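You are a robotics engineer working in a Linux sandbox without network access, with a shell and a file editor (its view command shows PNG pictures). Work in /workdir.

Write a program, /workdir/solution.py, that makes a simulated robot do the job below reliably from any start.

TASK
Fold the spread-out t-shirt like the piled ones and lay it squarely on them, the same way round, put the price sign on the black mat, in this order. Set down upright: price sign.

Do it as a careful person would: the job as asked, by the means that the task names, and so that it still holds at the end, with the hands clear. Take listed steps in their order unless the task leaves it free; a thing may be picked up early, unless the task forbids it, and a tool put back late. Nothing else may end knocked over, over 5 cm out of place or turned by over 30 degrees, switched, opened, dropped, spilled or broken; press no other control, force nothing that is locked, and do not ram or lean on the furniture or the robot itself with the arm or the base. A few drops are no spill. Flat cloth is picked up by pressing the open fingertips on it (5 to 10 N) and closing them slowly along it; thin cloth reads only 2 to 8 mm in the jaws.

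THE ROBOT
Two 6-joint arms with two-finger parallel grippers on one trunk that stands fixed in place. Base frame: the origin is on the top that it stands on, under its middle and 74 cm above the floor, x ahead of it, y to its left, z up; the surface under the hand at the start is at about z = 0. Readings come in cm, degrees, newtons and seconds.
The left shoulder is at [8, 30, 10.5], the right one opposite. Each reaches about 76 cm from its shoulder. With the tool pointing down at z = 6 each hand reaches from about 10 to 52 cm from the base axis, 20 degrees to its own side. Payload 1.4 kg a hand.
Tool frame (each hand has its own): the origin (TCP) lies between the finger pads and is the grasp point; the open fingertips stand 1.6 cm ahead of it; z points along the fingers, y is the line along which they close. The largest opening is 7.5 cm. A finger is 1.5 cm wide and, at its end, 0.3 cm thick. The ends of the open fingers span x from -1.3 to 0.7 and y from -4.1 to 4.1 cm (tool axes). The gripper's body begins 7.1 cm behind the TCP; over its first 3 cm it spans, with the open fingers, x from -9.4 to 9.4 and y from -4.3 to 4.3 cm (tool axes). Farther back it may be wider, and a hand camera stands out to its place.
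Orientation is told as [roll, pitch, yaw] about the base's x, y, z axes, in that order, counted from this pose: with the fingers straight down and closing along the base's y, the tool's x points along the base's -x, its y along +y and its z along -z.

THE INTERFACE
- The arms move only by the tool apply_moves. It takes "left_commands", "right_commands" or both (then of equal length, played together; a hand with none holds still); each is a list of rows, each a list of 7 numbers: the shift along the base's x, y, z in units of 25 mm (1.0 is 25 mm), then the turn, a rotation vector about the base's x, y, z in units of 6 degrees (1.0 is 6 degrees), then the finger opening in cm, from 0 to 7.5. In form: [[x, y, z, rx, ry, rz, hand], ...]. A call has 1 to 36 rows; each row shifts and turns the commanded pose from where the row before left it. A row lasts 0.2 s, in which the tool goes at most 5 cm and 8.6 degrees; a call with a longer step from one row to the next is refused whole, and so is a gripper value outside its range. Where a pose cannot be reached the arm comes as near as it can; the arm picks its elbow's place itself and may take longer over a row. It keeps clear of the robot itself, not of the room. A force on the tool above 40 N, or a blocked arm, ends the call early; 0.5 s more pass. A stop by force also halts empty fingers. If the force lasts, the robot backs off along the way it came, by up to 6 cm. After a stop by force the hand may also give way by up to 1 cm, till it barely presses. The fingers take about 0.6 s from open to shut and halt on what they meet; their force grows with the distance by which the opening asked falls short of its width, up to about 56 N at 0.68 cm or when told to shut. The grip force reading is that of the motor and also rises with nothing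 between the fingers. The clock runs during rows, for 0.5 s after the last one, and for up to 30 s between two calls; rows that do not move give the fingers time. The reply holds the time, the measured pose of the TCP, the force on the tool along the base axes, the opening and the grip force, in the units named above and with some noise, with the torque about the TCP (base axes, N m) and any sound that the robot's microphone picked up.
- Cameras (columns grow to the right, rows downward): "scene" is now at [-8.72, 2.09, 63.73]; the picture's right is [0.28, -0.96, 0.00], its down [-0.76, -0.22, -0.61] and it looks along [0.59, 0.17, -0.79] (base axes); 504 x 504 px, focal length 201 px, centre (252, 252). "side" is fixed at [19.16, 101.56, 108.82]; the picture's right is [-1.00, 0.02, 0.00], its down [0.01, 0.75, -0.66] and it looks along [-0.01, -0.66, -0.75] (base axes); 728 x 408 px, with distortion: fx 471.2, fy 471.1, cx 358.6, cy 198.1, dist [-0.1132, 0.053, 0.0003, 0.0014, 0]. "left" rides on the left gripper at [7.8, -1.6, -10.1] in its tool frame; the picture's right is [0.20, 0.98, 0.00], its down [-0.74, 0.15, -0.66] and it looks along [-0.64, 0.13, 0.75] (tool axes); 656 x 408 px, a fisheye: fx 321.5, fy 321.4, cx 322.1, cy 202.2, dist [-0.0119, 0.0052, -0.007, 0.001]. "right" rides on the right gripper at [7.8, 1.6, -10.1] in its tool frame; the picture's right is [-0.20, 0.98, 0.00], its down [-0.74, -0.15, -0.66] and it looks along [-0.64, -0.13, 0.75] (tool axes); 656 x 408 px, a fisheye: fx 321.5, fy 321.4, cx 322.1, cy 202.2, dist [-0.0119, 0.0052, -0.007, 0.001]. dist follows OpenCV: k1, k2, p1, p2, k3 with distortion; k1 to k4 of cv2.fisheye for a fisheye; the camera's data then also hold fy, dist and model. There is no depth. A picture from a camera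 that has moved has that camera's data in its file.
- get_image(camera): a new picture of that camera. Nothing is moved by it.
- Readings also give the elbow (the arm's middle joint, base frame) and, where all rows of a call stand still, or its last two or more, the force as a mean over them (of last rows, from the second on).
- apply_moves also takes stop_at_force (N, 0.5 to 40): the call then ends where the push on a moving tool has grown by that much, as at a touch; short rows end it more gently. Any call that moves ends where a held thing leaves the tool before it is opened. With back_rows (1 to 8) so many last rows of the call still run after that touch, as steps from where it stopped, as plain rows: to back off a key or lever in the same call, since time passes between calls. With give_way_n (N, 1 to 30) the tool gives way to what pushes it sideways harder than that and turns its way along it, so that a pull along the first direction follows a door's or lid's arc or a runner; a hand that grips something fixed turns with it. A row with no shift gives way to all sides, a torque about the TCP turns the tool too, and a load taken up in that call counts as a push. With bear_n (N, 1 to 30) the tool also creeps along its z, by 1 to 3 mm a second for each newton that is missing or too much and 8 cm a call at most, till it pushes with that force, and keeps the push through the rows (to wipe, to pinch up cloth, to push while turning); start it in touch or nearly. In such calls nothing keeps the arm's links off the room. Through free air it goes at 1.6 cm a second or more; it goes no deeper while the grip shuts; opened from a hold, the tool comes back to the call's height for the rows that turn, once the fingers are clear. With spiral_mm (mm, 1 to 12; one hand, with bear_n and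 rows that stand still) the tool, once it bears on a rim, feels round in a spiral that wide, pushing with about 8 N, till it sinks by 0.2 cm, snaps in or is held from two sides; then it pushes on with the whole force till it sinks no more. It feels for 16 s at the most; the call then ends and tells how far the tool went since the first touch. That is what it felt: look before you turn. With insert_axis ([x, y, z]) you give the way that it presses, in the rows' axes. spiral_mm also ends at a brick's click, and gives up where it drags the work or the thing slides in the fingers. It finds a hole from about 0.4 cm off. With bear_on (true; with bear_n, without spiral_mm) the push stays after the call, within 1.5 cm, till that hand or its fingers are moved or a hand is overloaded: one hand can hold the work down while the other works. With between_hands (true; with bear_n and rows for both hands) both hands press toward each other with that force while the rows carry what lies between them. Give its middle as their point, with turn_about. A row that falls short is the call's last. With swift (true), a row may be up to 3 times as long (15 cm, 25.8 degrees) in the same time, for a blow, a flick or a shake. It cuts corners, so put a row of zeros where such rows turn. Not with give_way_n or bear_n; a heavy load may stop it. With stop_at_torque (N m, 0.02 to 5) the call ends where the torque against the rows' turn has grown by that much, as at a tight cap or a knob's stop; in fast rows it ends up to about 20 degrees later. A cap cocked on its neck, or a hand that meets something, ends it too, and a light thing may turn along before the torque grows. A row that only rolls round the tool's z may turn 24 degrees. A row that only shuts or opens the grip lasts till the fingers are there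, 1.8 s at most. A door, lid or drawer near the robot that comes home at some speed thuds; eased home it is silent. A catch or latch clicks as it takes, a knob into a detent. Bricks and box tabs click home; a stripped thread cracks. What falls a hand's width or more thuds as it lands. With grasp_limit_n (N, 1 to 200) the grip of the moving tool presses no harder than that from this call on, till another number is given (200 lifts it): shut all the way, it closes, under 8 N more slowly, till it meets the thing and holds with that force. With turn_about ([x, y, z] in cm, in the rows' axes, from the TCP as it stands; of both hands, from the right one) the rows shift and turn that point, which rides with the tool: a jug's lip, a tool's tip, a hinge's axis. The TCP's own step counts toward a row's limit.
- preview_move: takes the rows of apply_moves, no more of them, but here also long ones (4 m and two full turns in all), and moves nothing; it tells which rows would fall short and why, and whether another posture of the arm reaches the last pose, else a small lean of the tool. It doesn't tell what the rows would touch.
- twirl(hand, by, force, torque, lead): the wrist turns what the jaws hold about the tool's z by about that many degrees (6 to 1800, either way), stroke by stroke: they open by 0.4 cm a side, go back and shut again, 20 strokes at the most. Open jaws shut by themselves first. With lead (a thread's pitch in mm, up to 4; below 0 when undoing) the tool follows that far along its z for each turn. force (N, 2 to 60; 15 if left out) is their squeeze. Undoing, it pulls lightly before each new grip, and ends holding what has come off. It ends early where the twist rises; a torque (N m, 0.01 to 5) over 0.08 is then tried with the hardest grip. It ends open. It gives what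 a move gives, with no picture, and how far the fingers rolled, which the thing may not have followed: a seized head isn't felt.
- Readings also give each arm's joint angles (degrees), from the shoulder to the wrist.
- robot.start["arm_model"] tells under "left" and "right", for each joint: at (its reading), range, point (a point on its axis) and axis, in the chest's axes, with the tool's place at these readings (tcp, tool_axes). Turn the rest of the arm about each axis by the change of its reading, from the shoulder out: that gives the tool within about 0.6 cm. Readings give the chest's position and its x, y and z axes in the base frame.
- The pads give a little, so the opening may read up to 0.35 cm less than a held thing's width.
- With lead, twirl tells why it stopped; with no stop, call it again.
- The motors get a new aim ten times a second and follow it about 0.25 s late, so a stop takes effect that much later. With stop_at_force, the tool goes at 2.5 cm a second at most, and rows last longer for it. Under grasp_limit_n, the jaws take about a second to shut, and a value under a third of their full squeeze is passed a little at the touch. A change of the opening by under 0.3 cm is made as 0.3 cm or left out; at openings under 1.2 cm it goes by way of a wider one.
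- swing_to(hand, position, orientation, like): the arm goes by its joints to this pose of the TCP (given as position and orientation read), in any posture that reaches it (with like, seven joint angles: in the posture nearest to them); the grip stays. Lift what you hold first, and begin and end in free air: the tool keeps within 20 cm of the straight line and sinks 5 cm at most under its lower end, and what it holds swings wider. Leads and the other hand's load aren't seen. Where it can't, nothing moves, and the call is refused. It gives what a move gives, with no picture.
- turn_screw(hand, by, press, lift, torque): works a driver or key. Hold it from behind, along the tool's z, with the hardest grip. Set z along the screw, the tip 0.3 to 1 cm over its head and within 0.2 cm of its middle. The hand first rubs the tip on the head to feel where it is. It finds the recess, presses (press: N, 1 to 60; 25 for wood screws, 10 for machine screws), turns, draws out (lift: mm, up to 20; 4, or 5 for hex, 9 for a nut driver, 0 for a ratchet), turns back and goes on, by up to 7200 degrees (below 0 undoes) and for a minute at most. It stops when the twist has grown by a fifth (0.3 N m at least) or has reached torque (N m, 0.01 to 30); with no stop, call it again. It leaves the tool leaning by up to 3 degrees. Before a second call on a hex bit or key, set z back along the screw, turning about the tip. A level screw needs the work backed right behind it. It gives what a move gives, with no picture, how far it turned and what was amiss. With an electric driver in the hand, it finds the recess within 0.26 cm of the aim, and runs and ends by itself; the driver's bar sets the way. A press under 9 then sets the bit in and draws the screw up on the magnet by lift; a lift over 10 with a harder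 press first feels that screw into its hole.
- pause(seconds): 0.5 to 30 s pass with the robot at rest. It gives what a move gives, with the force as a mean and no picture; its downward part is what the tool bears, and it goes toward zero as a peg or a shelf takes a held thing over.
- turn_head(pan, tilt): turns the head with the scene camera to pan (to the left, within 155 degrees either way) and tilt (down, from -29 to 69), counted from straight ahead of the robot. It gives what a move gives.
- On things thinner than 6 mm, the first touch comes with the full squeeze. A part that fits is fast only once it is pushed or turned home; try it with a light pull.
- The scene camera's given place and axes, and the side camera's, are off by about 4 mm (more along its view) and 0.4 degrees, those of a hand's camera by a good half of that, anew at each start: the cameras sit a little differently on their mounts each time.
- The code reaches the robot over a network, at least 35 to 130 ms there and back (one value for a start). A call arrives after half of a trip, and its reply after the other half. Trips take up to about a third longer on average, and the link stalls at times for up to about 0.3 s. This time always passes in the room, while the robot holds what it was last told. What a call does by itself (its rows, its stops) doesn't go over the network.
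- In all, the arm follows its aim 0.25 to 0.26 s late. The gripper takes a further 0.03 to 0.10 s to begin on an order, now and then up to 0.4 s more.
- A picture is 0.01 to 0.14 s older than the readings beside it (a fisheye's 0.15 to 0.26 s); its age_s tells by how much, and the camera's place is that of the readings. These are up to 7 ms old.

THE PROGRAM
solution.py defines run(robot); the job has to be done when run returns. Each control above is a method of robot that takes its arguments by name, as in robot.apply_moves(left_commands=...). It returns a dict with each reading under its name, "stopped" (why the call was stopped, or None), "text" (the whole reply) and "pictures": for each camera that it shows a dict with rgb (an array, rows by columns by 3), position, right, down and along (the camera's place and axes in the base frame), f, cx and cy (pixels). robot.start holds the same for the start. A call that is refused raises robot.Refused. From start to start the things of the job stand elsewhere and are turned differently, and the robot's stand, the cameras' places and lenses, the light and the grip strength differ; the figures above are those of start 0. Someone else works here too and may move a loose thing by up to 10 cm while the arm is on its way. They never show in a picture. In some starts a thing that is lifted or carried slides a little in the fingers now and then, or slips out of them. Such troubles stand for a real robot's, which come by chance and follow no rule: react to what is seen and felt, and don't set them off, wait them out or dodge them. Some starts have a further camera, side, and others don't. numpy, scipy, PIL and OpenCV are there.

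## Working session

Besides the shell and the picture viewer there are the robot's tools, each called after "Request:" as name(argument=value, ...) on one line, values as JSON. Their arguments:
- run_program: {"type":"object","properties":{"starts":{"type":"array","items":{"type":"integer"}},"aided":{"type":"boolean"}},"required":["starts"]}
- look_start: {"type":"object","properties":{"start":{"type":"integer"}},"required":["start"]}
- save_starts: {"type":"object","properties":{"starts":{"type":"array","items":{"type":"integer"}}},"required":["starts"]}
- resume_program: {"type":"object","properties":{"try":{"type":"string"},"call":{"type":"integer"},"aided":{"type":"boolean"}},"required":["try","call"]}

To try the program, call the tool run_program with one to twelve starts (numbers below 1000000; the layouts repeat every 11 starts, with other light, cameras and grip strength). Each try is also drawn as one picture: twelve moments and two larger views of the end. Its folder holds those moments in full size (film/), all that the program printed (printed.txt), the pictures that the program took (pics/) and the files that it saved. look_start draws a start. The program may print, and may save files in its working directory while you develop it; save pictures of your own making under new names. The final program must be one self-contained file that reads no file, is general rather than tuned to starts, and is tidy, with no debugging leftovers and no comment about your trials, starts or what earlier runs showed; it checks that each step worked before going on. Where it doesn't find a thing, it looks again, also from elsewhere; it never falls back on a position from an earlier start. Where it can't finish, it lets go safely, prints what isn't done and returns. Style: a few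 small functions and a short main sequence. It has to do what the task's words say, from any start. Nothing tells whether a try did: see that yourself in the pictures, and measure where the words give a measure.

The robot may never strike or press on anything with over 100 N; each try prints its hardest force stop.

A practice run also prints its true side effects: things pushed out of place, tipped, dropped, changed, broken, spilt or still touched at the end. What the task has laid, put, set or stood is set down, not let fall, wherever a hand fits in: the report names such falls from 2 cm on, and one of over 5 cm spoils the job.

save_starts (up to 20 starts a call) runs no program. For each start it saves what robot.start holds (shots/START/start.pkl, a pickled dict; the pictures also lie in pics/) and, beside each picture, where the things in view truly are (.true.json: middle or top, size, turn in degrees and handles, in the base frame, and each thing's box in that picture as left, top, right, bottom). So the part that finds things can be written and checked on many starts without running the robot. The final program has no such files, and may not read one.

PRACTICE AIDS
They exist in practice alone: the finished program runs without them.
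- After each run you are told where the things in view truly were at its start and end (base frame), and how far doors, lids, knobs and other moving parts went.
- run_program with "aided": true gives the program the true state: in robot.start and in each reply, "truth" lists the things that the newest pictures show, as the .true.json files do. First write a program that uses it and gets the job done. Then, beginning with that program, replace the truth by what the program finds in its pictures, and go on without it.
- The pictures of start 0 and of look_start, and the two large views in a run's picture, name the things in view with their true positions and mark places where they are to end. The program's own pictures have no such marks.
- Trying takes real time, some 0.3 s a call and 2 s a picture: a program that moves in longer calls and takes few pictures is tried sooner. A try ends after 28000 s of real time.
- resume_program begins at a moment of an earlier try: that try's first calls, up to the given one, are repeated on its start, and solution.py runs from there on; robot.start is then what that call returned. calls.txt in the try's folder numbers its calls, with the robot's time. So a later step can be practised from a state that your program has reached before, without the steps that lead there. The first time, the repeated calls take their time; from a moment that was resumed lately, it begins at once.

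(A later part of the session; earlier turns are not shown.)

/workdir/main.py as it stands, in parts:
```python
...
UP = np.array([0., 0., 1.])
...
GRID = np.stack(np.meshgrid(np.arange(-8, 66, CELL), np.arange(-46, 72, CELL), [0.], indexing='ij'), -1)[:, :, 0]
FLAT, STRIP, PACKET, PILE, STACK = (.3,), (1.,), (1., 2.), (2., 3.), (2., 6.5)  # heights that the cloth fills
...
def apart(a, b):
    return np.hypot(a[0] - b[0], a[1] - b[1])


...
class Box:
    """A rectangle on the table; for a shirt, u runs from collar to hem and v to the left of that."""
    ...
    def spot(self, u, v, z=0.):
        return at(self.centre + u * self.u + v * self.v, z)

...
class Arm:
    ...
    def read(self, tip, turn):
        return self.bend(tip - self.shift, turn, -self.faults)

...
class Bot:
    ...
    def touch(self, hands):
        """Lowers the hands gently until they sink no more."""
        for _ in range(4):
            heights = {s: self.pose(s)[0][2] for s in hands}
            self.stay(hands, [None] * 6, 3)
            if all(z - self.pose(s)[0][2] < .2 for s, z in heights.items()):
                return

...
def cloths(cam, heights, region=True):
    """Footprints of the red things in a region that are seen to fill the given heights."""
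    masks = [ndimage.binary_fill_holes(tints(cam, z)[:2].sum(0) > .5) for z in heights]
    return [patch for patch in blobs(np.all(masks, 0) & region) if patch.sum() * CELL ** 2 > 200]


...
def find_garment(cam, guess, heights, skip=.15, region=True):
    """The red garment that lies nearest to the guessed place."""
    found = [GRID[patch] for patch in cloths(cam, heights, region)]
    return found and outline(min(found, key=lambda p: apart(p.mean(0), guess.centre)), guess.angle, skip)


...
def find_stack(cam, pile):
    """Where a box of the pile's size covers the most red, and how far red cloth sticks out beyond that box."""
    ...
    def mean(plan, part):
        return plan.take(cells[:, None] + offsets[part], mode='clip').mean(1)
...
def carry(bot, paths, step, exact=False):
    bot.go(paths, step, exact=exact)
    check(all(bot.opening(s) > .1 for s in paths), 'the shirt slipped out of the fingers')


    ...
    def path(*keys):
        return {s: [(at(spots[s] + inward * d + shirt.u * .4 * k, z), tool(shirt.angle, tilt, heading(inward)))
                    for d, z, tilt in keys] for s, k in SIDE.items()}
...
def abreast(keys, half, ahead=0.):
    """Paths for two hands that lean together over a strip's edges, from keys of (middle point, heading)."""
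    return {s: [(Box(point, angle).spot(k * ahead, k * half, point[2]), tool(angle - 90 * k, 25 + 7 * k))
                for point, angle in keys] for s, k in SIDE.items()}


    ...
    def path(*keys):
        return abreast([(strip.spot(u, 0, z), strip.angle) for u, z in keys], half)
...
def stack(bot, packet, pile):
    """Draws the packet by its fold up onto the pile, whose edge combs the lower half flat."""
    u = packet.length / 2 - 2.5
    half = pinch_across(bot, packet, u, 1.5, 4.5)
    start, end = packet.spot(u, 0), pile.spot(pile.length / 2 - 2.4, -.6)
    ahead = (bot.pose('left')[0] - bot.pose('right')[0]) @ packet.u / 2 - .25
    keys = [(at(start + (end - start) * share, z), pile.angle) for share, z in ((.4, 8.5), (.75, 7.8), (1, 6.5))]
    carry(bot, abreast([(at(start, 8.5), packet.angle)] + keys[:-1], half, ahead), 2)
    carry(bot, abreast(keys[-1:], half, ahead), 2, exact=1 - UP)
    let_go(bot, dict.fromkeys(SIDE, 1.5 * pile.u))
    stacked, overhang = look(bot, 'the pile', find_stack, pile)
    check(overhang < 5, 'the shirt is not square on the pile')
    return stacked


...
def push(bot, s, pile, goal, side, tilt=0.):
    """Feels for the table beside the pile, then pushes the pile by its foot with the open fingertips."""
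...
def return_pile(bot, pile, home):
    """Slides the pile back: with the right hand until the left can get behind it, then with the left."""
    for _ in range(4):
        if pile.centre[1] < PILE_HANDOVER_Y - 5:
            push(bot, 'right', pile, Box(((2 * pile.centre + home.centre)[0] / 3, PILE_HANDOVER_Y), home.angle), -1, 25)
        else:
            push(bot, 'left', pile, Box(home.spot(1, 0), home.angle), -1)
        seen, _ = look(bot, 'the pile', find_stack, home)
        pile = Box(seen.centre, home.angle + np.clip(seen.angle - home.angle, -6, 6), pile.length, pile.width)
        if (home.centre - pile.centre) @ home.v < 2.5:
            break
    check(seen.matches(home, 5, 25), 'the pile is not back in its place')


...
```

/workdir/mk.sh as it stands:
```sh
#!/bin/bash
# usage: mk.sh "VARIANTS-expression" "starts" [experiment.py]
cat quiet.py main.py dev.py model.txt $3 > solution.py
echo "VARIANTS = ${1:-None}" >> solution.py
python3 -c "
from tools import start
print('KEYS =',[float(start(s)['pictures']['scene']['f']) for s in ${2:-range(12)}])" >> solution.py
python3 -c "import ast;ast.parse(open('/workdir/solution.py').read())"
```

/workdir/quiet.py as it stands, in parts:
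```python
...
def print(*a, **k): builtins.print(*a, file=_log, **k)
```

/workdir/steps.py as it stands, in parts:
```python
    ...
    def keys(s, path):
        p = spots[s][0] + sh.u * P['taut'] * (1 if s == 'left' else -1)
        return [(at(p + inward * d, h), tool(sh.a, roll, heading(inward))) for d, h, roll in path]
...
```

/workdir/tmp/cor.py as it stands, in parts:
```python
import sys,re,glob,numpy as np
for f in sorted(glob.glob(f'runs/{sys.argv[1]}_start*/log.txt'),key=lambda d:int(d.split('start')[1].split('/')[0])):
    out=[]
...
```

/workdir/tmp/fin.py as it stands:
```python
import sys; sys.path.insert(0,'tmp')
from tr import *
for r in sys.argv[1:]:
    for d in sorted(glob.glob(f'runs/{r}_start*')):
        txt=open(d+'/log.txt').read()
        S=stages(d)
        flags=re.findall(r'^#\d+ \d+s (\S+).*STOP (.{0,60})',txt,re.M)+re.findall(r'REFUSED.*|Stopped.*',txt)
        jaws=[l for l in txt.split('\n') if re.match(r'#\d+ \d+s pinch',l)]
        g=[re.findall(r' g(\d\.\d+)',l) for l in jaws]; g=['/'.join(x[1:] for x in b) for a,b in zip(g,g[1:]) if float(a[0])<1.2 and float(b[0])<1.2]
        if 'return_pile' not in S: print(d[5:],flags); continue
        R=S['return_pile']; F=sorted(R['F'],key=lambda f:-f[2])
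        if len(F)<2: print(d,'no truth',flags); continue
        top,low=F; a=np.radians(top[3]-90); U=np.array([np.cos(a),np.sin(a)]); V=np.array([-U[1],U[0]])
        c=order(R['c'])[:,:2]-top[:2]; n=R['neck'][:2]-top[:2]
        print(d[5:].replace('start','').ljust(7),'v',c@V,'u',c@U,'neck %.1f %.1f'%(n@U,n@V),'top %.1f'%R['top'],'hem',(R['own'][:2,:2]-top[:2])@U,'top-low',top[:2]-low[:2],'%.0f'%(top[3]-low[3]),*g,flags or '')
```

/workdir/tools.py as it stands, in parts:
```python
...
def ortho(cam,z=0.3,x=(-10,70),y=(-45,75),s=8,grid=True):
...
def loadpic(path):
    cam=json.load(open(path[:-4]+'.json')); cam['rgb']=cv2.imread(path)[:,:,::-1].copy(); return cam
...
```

```bash
cd /workdir; for d in runs/039_*; do echo "$d: $(cat $d/printed.txt | head -3)"; done; ls runs/039_start100/pics | head -60 | tr '\n' ' '; cat tools.py | head -60; cat seq.py
```

```text
runs/039_start100: 
runs/039_start101: 
runs/039_start102: 
runs/039_start103: 
runs/039_start104: 
runs/039_start105: 
runs/039_start106: 
runs/039_start107: 
runs/039_start108: 
runs/039_start109: 
runs/039_start110: 
runs/039_start111: 
000_left.json 000_left.png 000_right.json 000_right.png 000_scene.json 000_scene.png 000_side.json 000_side.png 004_scene.json 004_scene.png 008_left.json 008_left.png 010_right.json 010_right.png 013_left.json 013_left.png 016_right.json 016_right.png 019_left.json 019_left.png 022_right.json 022_right.png 025_left.json 025_left.png 027_right.json 027_right.png 031_left.json 031_left.png 033_right.json 033_right.png 038_scene.json 038_scene.png 043_scene.json 043_scene.png 055_scene.json 055_scene.png 072_scene.json 072_scene.png 089_scene.json 089_scene.png 100_scene.json 100_scene.png 117_scene.json 117_scene.png 121_scene.json 121_scene.png 146_scene.json 146_scene.png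 161_scene.json 161_scene.png 178_scene.json 178_scene.png 200_scene.json 200_scene.png 204_scene.json 204_scene.png 208_scene.json 208_scene.png 215_left.json 215_left.png import numpy as np, cv2, pickle, json
def project(cam, P):
    P=np.asarray(P,float)
    d=P-np.asarray(cam['position'],float)
    x=d@np.asarray(cam['right']); y=d@np.asarray(cam['down']); z=d@np.asarray(cam['along'])
    fy=cam.get('fy',cam['f'])
    if cam.get('model')=='fisheye':
        r=np.hypot(x,y); t=np.arctan2(r,z); k=cam['dist']
        td=t*(1+k[0]*t**2+k[1]*t**4+k[2]*t**6+k[3]*t**8); s=td/np.maximum(r,1e-9)
        u,v=x*s,y*s; ok=t<1.25
    else:
        ok=z>1; z=np.maximum(z,1); u,v=x/z,y/z
        if 'dist' in cam:
            k1,k2,p1,p2,k3=cam['dist']; r2=u*u+v*v; g=1+k1*r2+k2*r2**2+k3*r2**3
            u,v=u*g+2*p1*u*v+p2*(r2+2*u*u), v*g+p1*(r2+2*v*v)+2*p2*u*v
    return np.stack([np.where(ok,cam['cx']+cam['f']*u,-1e4),np.where(ok,cam['cy']+fy*v,-1e4)],-1)
def ortho(cam,z=0.3,x=(-10,70),y=(-45,75),s=8,grid=True):
    xs=x[1]-(np.arange(int((x[1]-x[0])*s))+.5)/s; ys=y[1]-(np.arange(int((y[1]-y[0])*s))+.5)/s
    X,Y=np.meshgrid(xs,ys,indexing='ij')
    uv=project(cam,np.stack([X,Y,np.full_like(X,z)],-1)).astype(np.float32)-0.5
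    im=cv2.remap(cam['rgb'],uv[...,0],uv[...,1],cv2.INTER_CUBIC)[:,:,::-1].copy()
    if grid:
        for gx in range(int(np.ceil(x[0]/10))*10,int(x[1]),10):
            for gy in range(int(np.ceil(y[0]/10))*10,int(y[1]),10):
                p=(int((y[1]-gy)*s),int((x[1]-gx)*s)); cv2.drawMarker(im,p,(255,255,0),cv2.MARKER_CROSS,7)
                if gx==int(np.ceil(x[0]/10))*10: cv2.putText(im,str(gy),(p[0]+3,p[1]-3),0,.4,(255,255,0))
                if gy==int(np.ceil(y[0]/10))*10: cv2.putText(im,str(gx),(p[0]-22,p[1]-3),0,.4,(255,255,0))
    return im
def loadpic(path):
    cam=json.load(open(path[:-4]+'.json')); cam['rgb']=cv2.imread(path)[:,:,::-1].copy(); return cam
def start(i): return pickle.load(open(f'/workdir/shots/{i}/start.pkl','rb'))
"""seq.py RUN starts first last z scale [x0 x1 y0 y1]: ortho of each scene picture in which cloth was looked for"""
import sys,glob,re
from tools import *
def looks(d):
    ps=[p for p in sorted(glob.glob(f'{d}/pics/*scene.png')) if not p.split('/')[-1].startswith('000')]
    out=[];k=-1;who=''
    for l in open(d+'/log.txt'):
        if 'rest<' in l: who=l.split()[2].split('<')[-1] if False else who
        if l.startswith('#') and 'pic scene' in l: k+=1
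        elif l.startswith('#') and 'rest' not in l and 'pic' not in l and 'turn_head' not in l: who=l.split()[2].split('<')[-1]
        if 'SEEN the' in l and 'sign' not in l: out.append((ps[k],who))
    return out
if __name__=='__main__':
    run=sys.argv[1]; starts=eval(sys.argv[2]); sel=eval(sys.argv[3]); z=float(sys.argv[4]); S=float(sys.argv[5]); box=eval(sys.argv[6]) if len(sys.argv)>6 else (2,62,-18,42)
    rows=[]
    for s in starts:
        L=looks(f'runs/{run}_start{s}')
        L=[l for l in L if l[1] in sel] if isinstance(sel[0],str) else [L[i] for i in sel if -len(L)<=i<len(L)]
        row=[]
        for p,who in L:
            im=ortho(loadpic(p),z=z,x=box[:2],y=box[2:],s=S,grid=False); cv2.putText(im,f'{s} {who}',(3,14),0,.45,(0,255,255),1); row.append(im)
        rows.append(row)
    if len(sys.argv)>7:
        n=int(sys.argv[7]); al=sum(rows,[]); rows=[al[i:i+n] for i in range(0,len(al),n)]
    n=max(map(len,rows)); blank=next(r for r in rows if r)[0]*0
    cv2.imwrite('tmp/z.png',np.vstack([np.hstack(r+[blank]*(n-len(r))) for r in rows if r]))
```

```bash
cd /workdir && cat > tmp/ends.py <<'E'
"""ends.py RUN: plan views right after stacking and at the end, with a pile-sized box and the box 1.5 cm bigger"""
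import sys,glob; sys.path.insert(0,'.')
from tools import loadpic,ortho,np,cv2
import main as M
S=8; cols=[]
for d in sorted(glob.glob(f'runs/{sys.argv[1]}_start*'))[int(sys.argv[2]):int(sys.argv[3])]:
    ps=sorted(glob.glob(d+'/pics/*scene.png'))[1:]
    cams=[loadpic(p) for p in ps]
    for c in cams:
        for k in('position','right','down','along'): c[k]=np.array(c[k])
    at=[any(M.apart(M.GRID[p].mean(0),(44,52))<8 for p in M.cloths(c,M.PILE)) for c in cams]
    k=next(i for i in range(5,len(cams)) if not at[i] and len(M.cloths(cams[i],M.STACK))==1 and not any(M.GRID[p].mean(0)[0]<38 for p in M.cloths(cams[i],M.PACKET)))
    pile=M.find_garment(cams[k-1],M.Box((47,10),-2),M.PILE,0,M.GRID[...,0]>36)
    col=[]
    for c,z,box in (cams[k],5.3,M.Box(pile.spot((pile.length-22.2)/2,0),pile.angle)),(cams[-1],5.3,None):
        b=box or M.find_stack(c,M.Box((44,52),0,22.2,17.5))[0]
        x,y=b.centre[:2]
        im=ortho(c,z=z,x=(x-16,x+16),y=(y-14,y+14),s=S,grid=False)[:32*S-2,:28*S-2]
        im=cv2.convertScaleAbs(im,alpha=1.3)
        for g,colr in (0,(255,255,0)),(1.5,(0,255,0)):
            for su,sv in (1,1),(1,-1),(-1,1),(-1,-1):
                P=[b.spot(su*(11.45+g-a),sv*(9.45+g-e)) for a,e in((3,0),(0,0),(0,3))]
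                cv2.polylines(im,[np.int32([[(y+14-p[1])*S,(x+16-p[0])*S] for p in P])],False,colr,1)
        cv2.putText(im,d.split('start')[1],(3,14),0,.5,(0,0,0),1); col.append(np.ascontiguousarray(im))
    cols.append(np.vstack(col))
cv2.imwrite('tmp/z.png',np.vstack([np.hstack(cols[i:i+6]) for i in range(0,len(cols),6)]))
E
python3 tmp/ends.py 039 0 12
```

```text
(no output)
```

View /workdir/tmp/z.png

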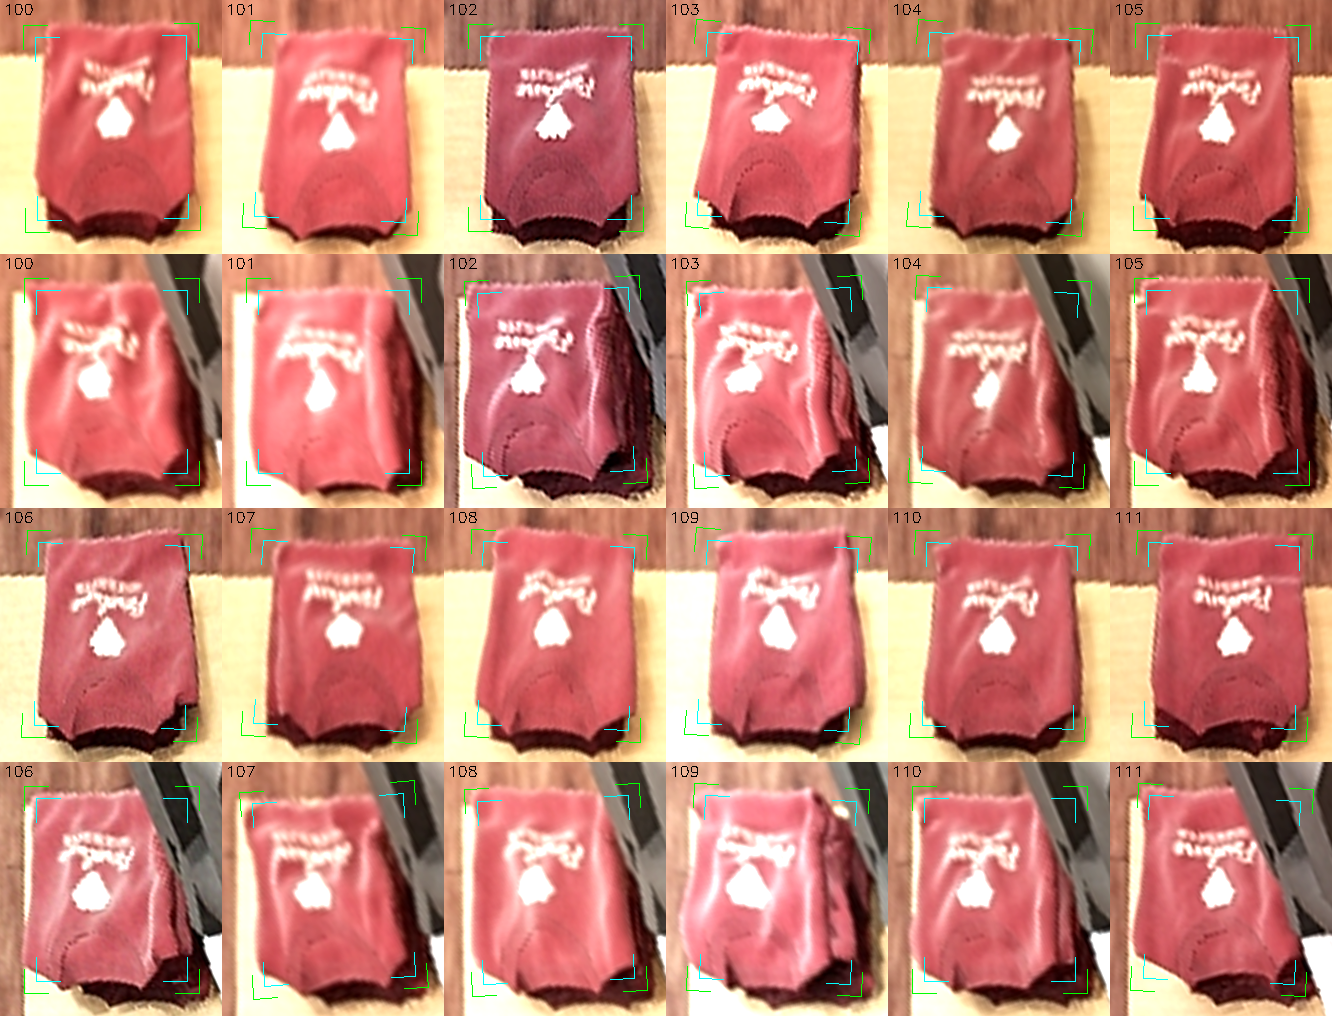

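```bash
cd /workdir && python3 - <<'E'
s=open('main.py').read()
def rep(a,b,n=1):
    global s
    assert s.count(a)==n,(a,s.count(a))
    s=s.replace(a,b)
rep("pile.spot(pile.length / 2 - 2.4, -.6)","pile.spot(pile.length / 2 - 2.6, -1)")
rep("""    keys = [(at(start + (end - start) * share, z), pile.angle) for share, z in ((.4, 8.5), (.75, 7.8), (1, 6.5))]
    carry(bot, abreast([(at(start, 8.5), packet.angle)] + keys[:-1], half, ahead), 2)
    carry(bot, abreast(keys[-1:], half, ahead), 2, exact=1 - UP)
""","""    keys = [(at(start, 8.5), packet.angle), (at(start + (end - start) * .75, 8.5), pile.angle)]
    carry(bot, abreast(keys, half, ahead), 2)
    carry(bot, abreast([(at(end, z), pile.angle) for z in (8.2, 6.5)], half, ahead), 2, exact=1 - UP)
""")
rep("""    for _ in range(4):
        if pile.centre[1] < PILE""","""    goal = Box(home.spot(1, -.8), home.angle)
    for _ in range(4):
        if pile.centre[1] < PILE""")
rep("push(bot, 'left', pile, Box(home.spot(1, 0), home.angle), -1)","push(bot, 'left', pile, goal, -1)")
rep("if (home.centre - pile.centre) @ home.v < 2.5:","if (goal.centre - pile.centre) @ goal.v < 2.2:")
open('main.py','w').write(s)
E
python3 chk.py 36 "dict()"; cat >> dev.py <<'E'


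_sign_grips = sign_grips


def sign_grips(bot, sign):
    for grip in _sign_grips(bot, sign):
        print('  GRIP', grip[0], grip[1][0], *grip[2:])
        yield grip
E
./mk.sh "None" "[0]"; tail -3 solution.py
```

```text
 15 rows err 0.0 right 14 | arms 3.6 upper motor 14 | self 6.1 cam mastfoot right 14 | low 5.9 << #56 99s slide<bring |l [45.5  9.1  2. ] k-0 t0 F[ 0  0 -1] g
#141 278s rest |l [15.  57.6 16. ] k0 t3 F[ 0  0 -1] g7.50 |r [ 19.6 -55.6  16. ] k0 t3 F[-1 -1 -1]  time 278
MODEL = {'left': {'at': [0.51, 25.2, 0.0, 76.09, 79.43, 89.42, 0.72], 'range': [[-148.0, 173.0], [-88.0, 118.0], [0.0, 0.0], [2.0, 175.0], [-88.0, 88.0], [2.0, 178.0], [-118.0, 118.0]], 'point': [[6.0, 30.0, -4.09], [8.0, 29.98, 0.0], [8.0, 29.98, 0.0], [19.24, 29.88, 23.89], [44.44, 29.66, 24.98], [48.3, 29.63, 17.53], [44.3, 29.63, 14.05]], 'axis': [[0.0, 0.0, -1.0], [0.0089, 1.0, 0.0], [0.0, 0.0, 0.0], [0.0089, 1.0, 0.0], [0.0089, 1.0, 0.0], [0.9999, -0.0089, -0.0126], [0.0127, 0.01, 0.9999]], 'slides': [False, False, False, False, False, False, False], 'tcp': [39.74, 29.48, 1.01], 'tool_axes': [[-0.9999, -0.0037, 0.0128], [-0.0038, 0.9999, -0.0099], [-0.0127, -0.01, -0.9999]]}, 'right': {'at': [0.57, 25.82, 0.0, 73.67, 81.59, 89.31, 0.91], 'range': [[-148.0, 173.0], [-88.0, 118.0], [0.0, 0.0], [2.0, 175.0], [-88.0, 88.0], [2.0, 178.0], [-118.0, 118.0]], 'point': [[6.0, -30.0, -4.09], [8.0, -29.98, 0.0], [8.0, -29.98, 0.0], [19.5, -29.86, 23.77], [44.65, -29.61, 25.65], [48.46, -29.58, 18.18], [44.44, -29.57, 14.72]], 'axis': [[0.0, 0.0, 1.0], [-0.01, 1.0, 0.0], [0.0, 0.0, 0.0], [-0.01, 1.0, 0.0], [-0.01, 1.0, 0.0], [-0.9998, -0.01, 0.0187], [-0.0188, 0.0119, -0.9998]], 'slides': [False, False, False, False, False, False, False], 'tcp': [39.8, -29.39, 1.71], 'tool_axes': [[-0.9998,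 0.006, 0.0189], [0.0062, 0.9999, 0.0118], [-0.0188, 0.0119, -0.9998]]}}
VARIANTS = None
KEYS = [201.4]
```

Request:
run_program(starts=[100,101,102,103,104,105,106,107,108,109,110,111], aided=true)

```text
start 100: the program ran to its end; ended at 360 s after 198 calls; force stops 0; side effects: none; picture: runs/040_start100/film.png
truly, at the start (base frame, cm): red t-shirt middle [29.6, 3.5, 0.2], its own corners (two of the hem, then the upper outer ends) [[55.4, -8.7, 0.2], [49.3, 24.1, 0.2], [13.7, 26.2, 0.2], [22.9, -23.4, 0.3]], the middle of its top edge [9.7, -0.2, 0.2], 100% lying open; price sign middle [5.8, -14.6, 3.0], turned 131.0 degrees; black mat top [21.0, 47.0, 0.2], turned 90.0 degrees; folded red t-shirt middle [44.2, 52.2, 3.1], turned 91.0 degrees; folded red t-shirt middle [43.1, 52.9, 1.0], turned 89.0 degrees
truly, at the end (base frame, cm): red t-shirt middle [44.9, 52.6, 5.2], its own corners (two of the hem, then the upper outer ends) [[35.2, 48.7, 5.2], [36.4, 55.8, 5.0], [39.4, 48.3, 5.5], [42.6, 52.9, 4.9]], the middle of its top edge [33.8, 52.2, 4.4], 29% lying open; price sign middle [21.6, 46.2, 3.2], turned -89.0 degrees; black mat top [21.0, 47.0, 0.2], turned 90.0 degrees; folded red t-shirt middle [43.4, 52.2, 3.1], turned 92.0 degrees; folded red t-shirt middle [42.0, 51.2, 1.0], turned 91.0 degrees

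start 101: the program ran to its end; ended at 405 s after 217 calls; force stops 0; side effects: none; picture: runs/040_start101/film.png
truly, at the start (base frame, cm): red t-shirt middle [31.8, 7.8, 0.2], its own corners (two of the hem, then the upper outer ends) [[55.8, -7.6, 0.2], [54.0, 25.6, 0.2], [19.0, 32.4, 0.3], [21.6, -18.0, 0.3]], the middle of its top edge [11.5, 6.7, 0.2], 100% lying open; price sign middle [10.7, -14.0, 3.0], turned -60.0 degrees; black mat top [21.0, 47.0, 0.2], turned 90.0 degrees; folded red t-shirt middle [44.2, 52.2, 3.1], turned 91.0 degrees; folded red t-shirt middle [43.1, 52.9, 1.0], turned 89.0 degrees
truly, at the end (base frame, cm): red t-shirt middle [44.6, 51.9, 5.4], its own corners (two of the hem, then the upper outer ends) [[35.9, 48.0, 5.2], [36.0, 54.7, 5.1], [39.7, 46.3, 5.5], [40.4, 56.7, 5.3]], the middle of its top edge [33.2, 50.8, 4.3], 27% lying open; price sign middle [20.5, 47.5, 3.2], turned 90.0 degrees; black mat top [21.0, 47.0, 0.2], turned 90.0 degrees; folded red t-shirt middle [43.6, 51.5, 3.1], turned 89.0 degrees; folded red t-shirt middle [42.5, 51.5, 1.0], turned 89.0 degrees

start 102: the program ran to its end; ended at 372 s after 199 calls; force stops 0; side effects: none; picture: runs/040_start102/film.png
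truly, at the start (base frame, cm): red t-shirt middle [35.4, 11.7, 0.2], its own corners (two of the hem, then the upper outer ends) [[59.7, -3.3, 0.2], [57.3, 29.9, 0.2], [22.2, 36.0, 0.3], [25.8, -14.3, 0.3]], the middle of its top edge [15.2, 10.2, 0.2], 100% lying open; price sign middle [2.1, -13.1, 3.0], turned -128.0 degrees; black mat top [21.0, 47.0, 0.2], turned 90.0 degrees; folded red t-shirt middle [44.2, 52.2, 3.1], turned 91.0 degrees; folded red t-shirt middle [43.1, 52.9, 1.0], turned 89.0 degrees
truly, at the end (base frame, cm): red t-shirt middle [45.8, 52.6, 5.3], its own corners (two of the hem, then the upper outer ends) [[37.7, 47.4, 5.0], [37.6, 54.5, 5.1], [40.7, 49.2, 5.0], [41.7, 55.2, 5.1]], the middle of its top edge [34.2, 52.4, 4.3], 29% lying open; price sign middle [21.1, 46.9, 3.2], turned 90.0 degrees; black mat top [21.0, 47.0, 0.2], turned 90.0 degrees; folded red t-shirt middle [44.5, 52.8, 3.1], turned 89.0 degrees; folded red t-shirt middle [42.8, 51.3, 1.0], turned 90.0 degrees

start 103: the program ran to its end; ended at 462 s after 218 calls; force stops 0; side effects: none; picture: runs/040_start103/film.png
truly, at the start (base frame, cm): red t-shirt middle [33.3, 11.3, 0.2], its own corners (two of the hem, then the upper outer ends) [[58.1, -2.8, 0.2], [54.6, 30.3, 0.2], [19.2, 35.2, 0.3], [24.5, -15.0, 0.3]], the middle of its top edge [13.1, 9.2, 0.2], 100% lying open; price sign middle [7.7, -9.5, 3.0], turned -133.0 degrees; black mat top [21.0, 47.0, 0.2], turned 90.0 degrees; folded red t-shirt middle [44.2, 52.2, 3.1], turned 91.0 degrees; folded red t-shirt middle [43.1, 52.9, 1.0], turned 89.0 degrees
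truly, at the end (base frame, cm): red t-shirt middle [44.7, 52.1, 5.3], its own corners (two of the hem, then the upper outer ends) [[36.4, 47.5, 4.8], [36.2, 53.4, 5.2], [40.4, 49.7, 5.0], [41.5, 55.1, 5.1]], the middle of its top edge [32.8, 54.9, 4.1], 30% lying open; price sign middle [20.5, 47.1, 3.2], turned 89.0 degrees; black mat top [21.0, 47.0, 0.2], turned 90.0 degrees; folded red t-shirt middle [42.6, 51.2, 1.0], turned 88.0 degrees; folded red t-shirt middle [44.3, 52.0, 3.1], turned 87.0 degrees

start 104: the program ran to its end; ended at 376 s after 198 calls; force stops 0; side effects: none; picture: runs/040_start104/film.png
truly, at the start (base frame, cm): red t-shirt middle [31.8, 12.5, 0.2], its own corners (two of the hem, then the upper outer ends) [[55.5, -3.4, 0.2], [54.4, 29.8, 0.2], [19.5, 37.3, 0.3], [21.1, -13.1, 0.3]], the middle of its top edge [11.5, 11.8, 0.2], 100% lying open; price sign middle [1.6, -12.9, 3.0], turned -110.0 degrees; black mat top [21.0, 47.0, 0.2], turned 90.0 degrees; folded red t-shirt middle [44.2, 52.2, 3.1], turned 91.0 degrees; folded red t-shirt middle [43.1, 52.9, 1.0], turned 89.0 degrees
truly, at the end (base frame, cm): red t-shirt middle [45.3, 53.1, 5.3], its own corners (two of the hem, then the upper outer ends) [[36.6, 48.9, 4.8], [37.1, 55.3, 5.0], [39.7, 49.0, 5.3], [41.4, 58.2, 5.1]], the middle of its top edge [33.8, 53.2, 4.3], 28% lying open; price sign middle [21.0, 47.1, 3.2], turned 89.0 degrees; black mat top [21.0, 47.0, 0.2], turned 90.0 degrees; folded red t-shirt middle [42.3, 52.1, 1.0], turned 88.0 degrees; folded red t-shirt middle [44.3, 52.8, 3.1], turned 88.0 degrees

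start 105: the program ran to its end; ended at 453 s after 332 calls; force stops 1, the hardest at 40 N; side effects: none; picture: runs/040_start105/film.png
truly, at the start (base frame, cm): red t-shirt middle [34.2, 5.0, 0.2], its own corners (two of the hem, then the upper outer ends) [[57.8, -11.1, 0.2], [56.9, 22.2, 0.2], [22.1, 29.9, 0.3], [23.4, -20.5, 0.3]], the middle of its top edge [13.9, 4.5, 0.2], 100% lying open; price sign middle [1.7, -17.4, 3.0], turned -119.0 degrees; black mat top [21.0, 47.0, 0.2], turned 90.0 degrees; folded red t-shirt middle [44.2, 52.2, 3.1], turned 91.0 degrees; folded red t-shirt middle [43.1, 52.9, 1.0], turned 89.0 degrees
truly, at the end (base frame, cm): red t-shirt middle [44.4, 52.4, 5.3], its own corners (two of the hem, then the upper outer ends) [[35.9, 47.9, 5.2], [36.6, 54.3, 5.0], [39.7, 48.6, 5.3], [41.3, 54.4, 5.0]], the middle of its top edge [32.7, 52.2, 4.3], 28% lying open; price sign middle [20.5, 46.8, 3.2], turned 89.0 degrees; black mat top [21.0, 47.0, 0.2], turned 90.0 degrees; folded red t-shirt middle [43.3, 52.4, 3.1], turned 89.0 degrees; folded red t-shirt middle [42.1, 51.4, 1.0], turned 89.0 degrees

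start 106: the program ran to its end; ended at 414 s after 365 calls; force stops 0; side effects: none; picture: runs/040_start106/film.png
truly, at the start (base frame, cm): red t-shirt middle [30.3, 8.9, 0.2], its own corners (two of the hem, then the upper outer ends) [[53.7, -7.5, 0.2], [53.3, 25.8, 0.2], [18.9, 33.9, 0.2], [19.1, -16.4, 0.3]], the middle of its top edge [10.1, 8.7, 0.2], 100% lying open; price sign middle [2.7, -16.4, 3.0], turned 53.0 degrees; black mat top [21.0, 47.0, 0.2], turned 90.0 degrees; folded red t-shirt middle [44.2, 52.2, 3.1], turned 91.0 degrees; folded red t-shirt middle [43.1, 52.9, 1.0], turned 89.0 degrees
truly, at the end (base frame, cm): red t-shirt middle [44.5, 51.4, 5.4], its own corners (two of the hem, then the upper outer ends) [[35.3, 49.1, 4.9], [37.1, 55.3, 5.0], [40.4, 46.4, 5.5], [42.2, 55.7, 5.8]], the middle of its top edge [32.6, 51.6, 4.3], 28% lying open; price sign middle [20.8, 46.5, 3.2], turned -90.0 degrees; black mat top [21.0, 47.0, 0.2], turned 90.0 degrees; folded red t-shirt middle [43.7, 51.0, 3.1], turned 87.0 degrees; folded red t-shirt middle [42.8, 51.1, 1.0], turned 87.0 degrees

start 107: the program ran to its end; ended at 424 s after 219 calls; force stops 0; side effects: none; picture: runs/040_start107/film.png
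truly, at the start (base frame, cm): red t-shirt middle [31.0, 8.1, 0.2], its own corners (two of the hem, then the upper outer ends) [[56.4, -4.9, 0.2], [51.4, 28.0, 0.2], [15.9, 31.4, 0.3], [23.4, -18.5, 0.3]], the middle of its top edge [10.9, 5.1, 0.2], 100% lying open; price sign middle [10.0, -11.1, 3.0], turned 103.0 degrees; black mat top [21.0, 47.0, 0.2], turned 90.0 degrees; folded red t-shirt middle [44.2, 52.2, 3.1], turned 91.0 degrees; folded red t-shirt middle [43.1, 52.9, 1.0], turned 89.0 degrees
truly, at the end (base frame, cm): red t-shirt middle [44.9, 52.0, 5.4], its own corners (two of the hem, then the upper outer ends) [[36.2, 48.8, 5.1], [36.2, 54.3, 5.1], [40.7, 47.9, 5.4], [41.7, 57.5, 5.1]], the middle of its top edge [33.9, 52.1, 3.4], 26% lying open; price sign middle [20.2, 47.5, 3.2], turned -90.0 degrees; black mat top [21.0, 47.0, 0.2], turned 90.0 degrees; folded red t-shirt middle [43.7, 51.3, 1.0], turned 89.0 degrees; folded red t-shirt middle [46.2, 52.5, 3.1], turned 83.0 degrees

start 108: the program ran to its end; ended at 413 s after 247 calls; force stops 0; side effects: none; picture: runs/040_start108/film.png
truly, at the start (base frame, cm): red t-shirt middle [35.3, 10.4, 0.2], its own corners (two of the hem, then the upper outer ends) [[58.7, -5.9, 0.2], [58.1, 27.4, 0.2], [23.4, 35.4, 0.3], [24.3, -15.0, 0.3]], the middle of its top edge [15.0, 10.0, 0.2], 100% lying open; price sign middle [4.0, -15.4, 3.0], turned -16.0 degrees; black mat top [21.0, 47.0, 0.2], turned 90.0 degrees; folded red t-shirt middle [44.2, 52.2, 3.1], turned 91.0 degrees; folded red t-shirt middle [43.1, 52.9, 1.0], turned 89.0 degrees
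truly, at the end (base frame, cm): red t-shirt middle [45.2, 53.9, 5.3], its own corners (two of the hem, then the upper outer ends) [[37.1, 52.2, 5.2], [37.0, 55.7, 5.1], [40.9, 52.5, 5.3], [40.8, 56.8, 5.0]], the middle of its top edge [33.3, 52.9, 4.3], 27% lying open; price sign middle [20.7, 46.5, 3.2], turned 89.0 degrees; black mat top [21.0, 47.0, 0.2], turned 90.0 degrees; folded red t-shirt middle [43.8, 54.1, 3.1], turned 89.0 degrees; folded red t-shirt middle [42.1, 53.0, 1.0], turned 90.0 degrees

start 109: the program ran to its end; ended at 366 s after 206 calls; force stops 0; side effects: none; picture: runs/040_start109/film.png
truly, at the start (base frame, cm): red t-shirt middle [34.0, 10.3, 0.2], its own corners (two of the hem, then the upper outer ends) [[58.8, -3.8, 0.2], [55.3, 29.3, 0.2], [19.9, 34.2, 0.3], [25.2, -16.0, 0.3]], the middle of its top edge [13.8, 8.2, 0.2], 100% lying open; price sign middle [0.3, -15.2, 3.0], turned 38.0 degrees; black mat top [21.0, 47.0, 0.2], turned 90.0 degrees; folded red t-shirt middle [44.2, 52.2, 3.1], turned 91.0 degrees; folded red t-shirt middle [43.1, 52.9, 1.0], turned 89.0 degrees
truly, at the end (base frame, cm): red t-shirt middle [44.7, 52.0, 5.4], its own corners (two of the hem, then the upper outer ends) [[36.1, 48.8, 4.8], [36.7, 55.6, 5.1], [39.8, 48.5, 5.3], [41.5, 55.7, 5.1]], the middle of its top edge [32.8, 53.3, 4.3], 28% lying open; price sign middle [20.7, 46.6, 3.2], turned -91.0 degrees; black mat top [21.0, 47.0, 0.2], turned 90.0 degrees; folded red t-shirt middle [44.0, 52.0, 3.1], turned 87.0 degrees; folded red t-shirt middle [42.9, 51.3, 1.0], turned 89.0 degrees

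start 110: the program ran to its end; ended at 405 s after 216 calls; force stops 0; side effects: none; picture: runs/040_start110/film.png
truly, at the start (base frame, cm): red t-shirt middle [34.5, 12.1, 0.2], its own corners (two of the hem, then the upper outer ends) [[59.9, -0.9, 0.2], [54.9, 32.0, 0.2], [19.4, 35.4, 0.3], [26.9, -14.5, 0.3]], the middle of its top edge [14.4, 9.1, 0.2], 100% lying open; price sign middle [16.4, -16.8, 3.0], turned 103.0 degrees; black mat top [21.0, 47.0, 0.2], turned 90.0 degrees; folded red t-shirt middle [44.2, 52.2, 3.1], turned 91.0 degrees; folded red t-shirt middle [43.1, 52.9, 1.0], turned 89.0 degrees
truly, at the end (base frame, cm): red t-shirt middle [44.6, 51.3, 5.4], its own corners (two of the hem, then the upper outer ends) [[35.5, 49.0, 5.0], [35.5, 53.2, 5.1], [40.7, 47.1, 5.4], [40.3, 56.5, 5.1]], the middle of its top edge [33.0, 51.6, 4.3], 27% lying open; price sign middle [20.4, 47.6, 3.2], turned -90.0 degrees; black mat top [21.0, 47.0, 0.2], turned 90.0 degrees; folded red t-shirt middle [42.1, 51.3, 1.0], turned 88.0 degrees; folded red t-shirt middle [43.8, 51.5, 3.1], turned 89.0 degrees

start 111: the program ran to its end; ended at 416 s after 219 calls; force stops 0; side effects: none; picture: runs/040_start111/film.png
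truly, at the start (base frame, cm): red t-shirt middle [29.6, 3.5, 0.2], its own corners (two of the hem, then the upper outer ends) [[55.4, -8.7, 0.2], [49.3, 24.1, 0.2], [13.7, 26.2, 0.2], [22.9, -23.4, 0.3]], the middle of its top edge [9.7, -0.2, 0.2], 100% lying open; price sign middle [5.8, -14.6, 3.0], turned 131.0 degrees; black mat top [21.0, 47.0, 0.2], turned 90.0 degrees; folded red t-shirt middle [44.2, 52.2, 3.1], turned 91.0 degrees; folded red t-shirt middle [43.1, 52.9, 1.0], turned 89.0 degrees
truly, at the end (base frame, cm): red t-shirt middle [45.2, 51.7, 5.3], its own corners (two of the hem, then the upper outer ends) [[37.0, 46.5, 5.5], [37.5, 53.2, 5.0], [39.0, 48.2, 6.6], [41.8, 55.2, 5.0]], the middle of its top edge [33.5, 51.0, 4.3], 29% lying open; price sign middle [20.5, 44.8, 3.2], turned -90.0 degrees; black mat top [21.0, 47.0, 0.2], turned 90.0 degrees; folded red t-shirt middle [43.8, 51.5, 3.1], turned 90.0 degrees; folded red t-shirt middle [43.0, 50.8, 1.0], turned 89.0 degrees
```

```bash
cd /workdir; python3 tmp/fin.py 040; python3 tmp/dr.py 040; grep -n -i "stop\|force" runs/040_start105/log.txt | head -20
```

```text
040_100 v [-10.   10.9  -9.2   8.9] u [-8.1 -8.4 10.9 11.2] neck -9.6 0.3 top 7.3 hem [-8.3 -6.9] top-low [1.4 1. ] 1 .31/.55 .27/.35 .70/.70 .70/.82 [('take_sign<move_sign', 'None time_s: 331.6 left_position: [5.78, -14.44, 5.0] left_o')]
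040_101 v [-9.4  9.1 -7.5  9.2] u [ -8.4 -10.5  11.7   9.3] neck -10.4 -0.9 top 7.8 hem [-7.6 -7.7] top-low [1.1 0. ] 0 .32/.32 .44/.44 .64/.60 .60/.68 
040_102 v [-10.9   9.7  -8.    8.9] u [ -7.7 -10.   11.6  10.8] neck -10.3 -0.6 top 7.6 hem [-6.7 -6.9] top-low [1.7 1.5] -1 .27/.35 .27/.27 .66/.62 .70/.78 [('take_sign<move_sign', 'None time_s: 341.0 left_position: [1.64, -14.27, 5.54] left_')]
040_103 v [-8.5 10.1 -8.   8.8] u [-10.3 -10.9  10.6  10.1] neck -11.6 2.3 top 7.2 hem [-7.7 -8.2] top-low [1.7 0.8] -1 .58/.48 .43/.58 .77/.70 ['REFUSED the controller broke the call off; the robot may have moved']
040_104 v [-9.4 10.1 -8.   9.3] u [ -8.8 -10.   11.1   9.9] neck -10.5 0.0 top 7.5 hem [-7.6 -7.3] top-low [2.  0.7] 0 .53/.46 .29/.53 .66/.70 .61/.89 [('take_sign<move_sign', 'None time_s: 347.4 left_position: [2.6, -12.12, 3.98] left_o')]
040_105 v [-10.    8.9  -8.    9.2] u [ -8.2 -10.7  11.7  10.7] neck -10.6 -0.4 top 7.3 hem [-7.3 -6.7] top-low [1.2 1. ] 0 .44/.32 .28/.28 .62/.74 .68/.62 [('push<return_pile', 'stopped in row 3 (left hand): the force on the tool passed i')]
040_106 v [-8.9  9.6 -8.6  8.6] u [ -9.6 -10.2  10.5  10.2] neck -11.1 0.0 top 7.7 hem [-8.3 -6.8] top-low [ 0.9 -0.1] 0 .30/.34 .28/.34 .64/.76 .80/.78 
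040_107 v [-10.7   7.6  -8.4   8.7] u [-10.7 -12.7   9.3   7.1] neck -12.2 -1.9 top 7.8 hem [ -9.5 -10.1] top-low [2.5 1.2] -6 .42/.45 .42/.45 .67/.70 .45/.84 
040_108 v [-10.8   7.1  -7.6   9. ] u [ -7.8 -10.8  11.6  10.7] neck -10.5 -1.4 top 7.4 hem [-6.7 -6.8] top-low [1.7 1.1] -1 .55/.34 .29/.33 .73/.73 .73/.82 [('take_sign<move_sign', 'None time_s: 349.2 left_position: [14.26, 57.49, 15.93] left')]
040_109 v [-9.1  9.6 -8.6  8.6] u [ -9.8 -10.5  10.5   9.8] neck -11.3 0.7 top 7.8 hem [-7.7 -7.5] top-low [1.1 0.7] -2 .27/.30 .30/.30 .68/.72 [('pinch<pinch_across<stack', 'stopped in row 6 (right hand): the held thing left the tool;')]
040_110 v [-9.7  8.2 -8.   8.8] u [ -8.6 -10.6  10.6  10. ] neck -10.8 -0.1 top 7.5 hem [-8.3 -8.3] top-low [1.7 0.2] 1 .30/.34 .53/.34 .72/.76 .57/.65 
040_111 v [-8.9 10.3 -8.4  9.5] u [-9.1 -9.7 11.4 10. ] neck -10.3 -0.5 top 7.6 hem [-6.8 -6.3] top-low [0.8 0.7] 1 .51/.49 .38/.43 .61/.70 [('pinch<pinch_across<stack', 'stopped in row 5 (right hand): the held thing left the tool;'), ('carry_sign<move_sign', 'None time_s: 354.4 left_position: [8.54, -12.57, 6.33] left_'), ('carry_sign<move_sign', 'None time_s: 355.2 left_position: [8.5, -12.61, 6.33] left_o'), ('touch<carry_sign<move_sign', 'None time_s: 356.0 left_position: [8.49, -12.58, 6.24] left_')]
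040_start100 shift 0.3 z [[8.7, 8.1], [7.7, 6.5]] table [0.9, 0.5] mid u 1.4 v near 0.4 far -0.1 len 19.3 neck -9.600000000000001 packet 22.6 pile [46.6 -0. ]
040_start101 shift 0.0 z [[8.3, 8.0], [7.2, 6.4]] table [1.3, 1.2] mid u 0.5 v near -0.2 far 0.8 len 20.0 neck -10.399999999999999 packet 22.8 pile [47.5 -3.1]
040_start102 shift 0.6 z [[8.7, 8.0], [7.5, 6.4]] table [0.7, 1.1] mid u 1.2 v near -0.6 far 0.4 len 20.1 neck -10.299999999999997 packet 23.8 pile [48.1 -0.7]
040_start103 shift 0.6 z [[8.7, 7.6], [6.8, 5.9]] table [1.3, 0.5] mid u -0.1 v near 0.8 far 0.4 len 20.9 neck -11.79 packet 23.4 pile [48.3 -2.3]
040_start104 shift 0.9 z [[8.6, 8.4], [7.6, 7.2]] table [0.8, 1.2] mid u 0.6 v near 0.3 far 0.6 len 19.9 neck -10.5 packet 22.5 pile [46.6 -2.5]
040_start105 shift 0.1 z [[8.7, 8.3], [7.0, 6.5]] table [0.9, 0.8] mid u 0.9 v near -0.6 far 0.6 len 20.7 neck -10.599999999999994 packet 23.2 pile [48.6 -1.3]
040_start106 shift -0.2 z [[8.5, 8.5], [6.7, 6.6]] table [0.8, 0.8] mid u 0.2 v near 0.3 far 0.0 len 20.2 neck -11.160000000000002 packet 23.2 pile [47. -0.]
040_start107 shift 1.4 z [[8.7, 8.1], [6.7, 6.6]] table [0.6, 0.7] mid u -1.8 v near -1.5 far 0.1 len 19.9 neck -12.260000000000005 packet 22.6 pile [46.9 -3.2]
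040_start108 shift 0.6 z [[8.7, 8.3], [7.1, 6.8]] table [1.1, 1.6] mid u 0.9 v near -1.9 far 0.7 len 20.5 neck -10.5 packet 23.5 pile [47.6 -2.7]
040_start109 shift 0.0 z [[9.0, 9.2], [6.9, 7.5]] table [1.0, 0.6] mid u -0.0 v near 0.2 far 0.0 len 20.3 neck -11.330000000000002 packet 23.1 pile [47.6 -3.4]
040_start110 shift 0.6 z [[8.7, 8.1], [6.4, 6.1]] table [0.7, 0.9] mid u 0.4 v near -0.7 far 0.4 len 20.0 neck -10.799999999999997 packet 22.0 pile [47.  -3.5]
040_start111 shift -0.3 z [[8.9, 9.1], [7.6, 6.5]] table [0.3, 0.7] mid u 0.7 v near 0.7 far 0.6 len 20.1 neck -10.299999999999997 packet 22.6 pile [46.5 -3.1]
[  0.4   0.4  -0.2   0.4 -10.8  -0.2  10.5  19.   17.1] [0.5 0.8 0.8 0.3 0.7 1.  0.8 0.9 0.4]
176:#156 322s push<return_pile |l [48.1  9.3  0.5] k-1 t1 F[-2  2  0] g7.46 STOP stopped in row 3 (left hand): the force on the tool passed its limit at 40 N (the readings are from after the stop); the commanded pose is now the measured one time_s: 321.5 left_position: [47.65, 9.77, 1.62] left_orientation: [-1.3, -2.4, -87.3] left_wrist_force: [-1.6, 1.6, 0.4] left_wrist_torque: [-0.07, -0.05, 0.0] left_opening: 7.46 left_grasp_force: 0.
```

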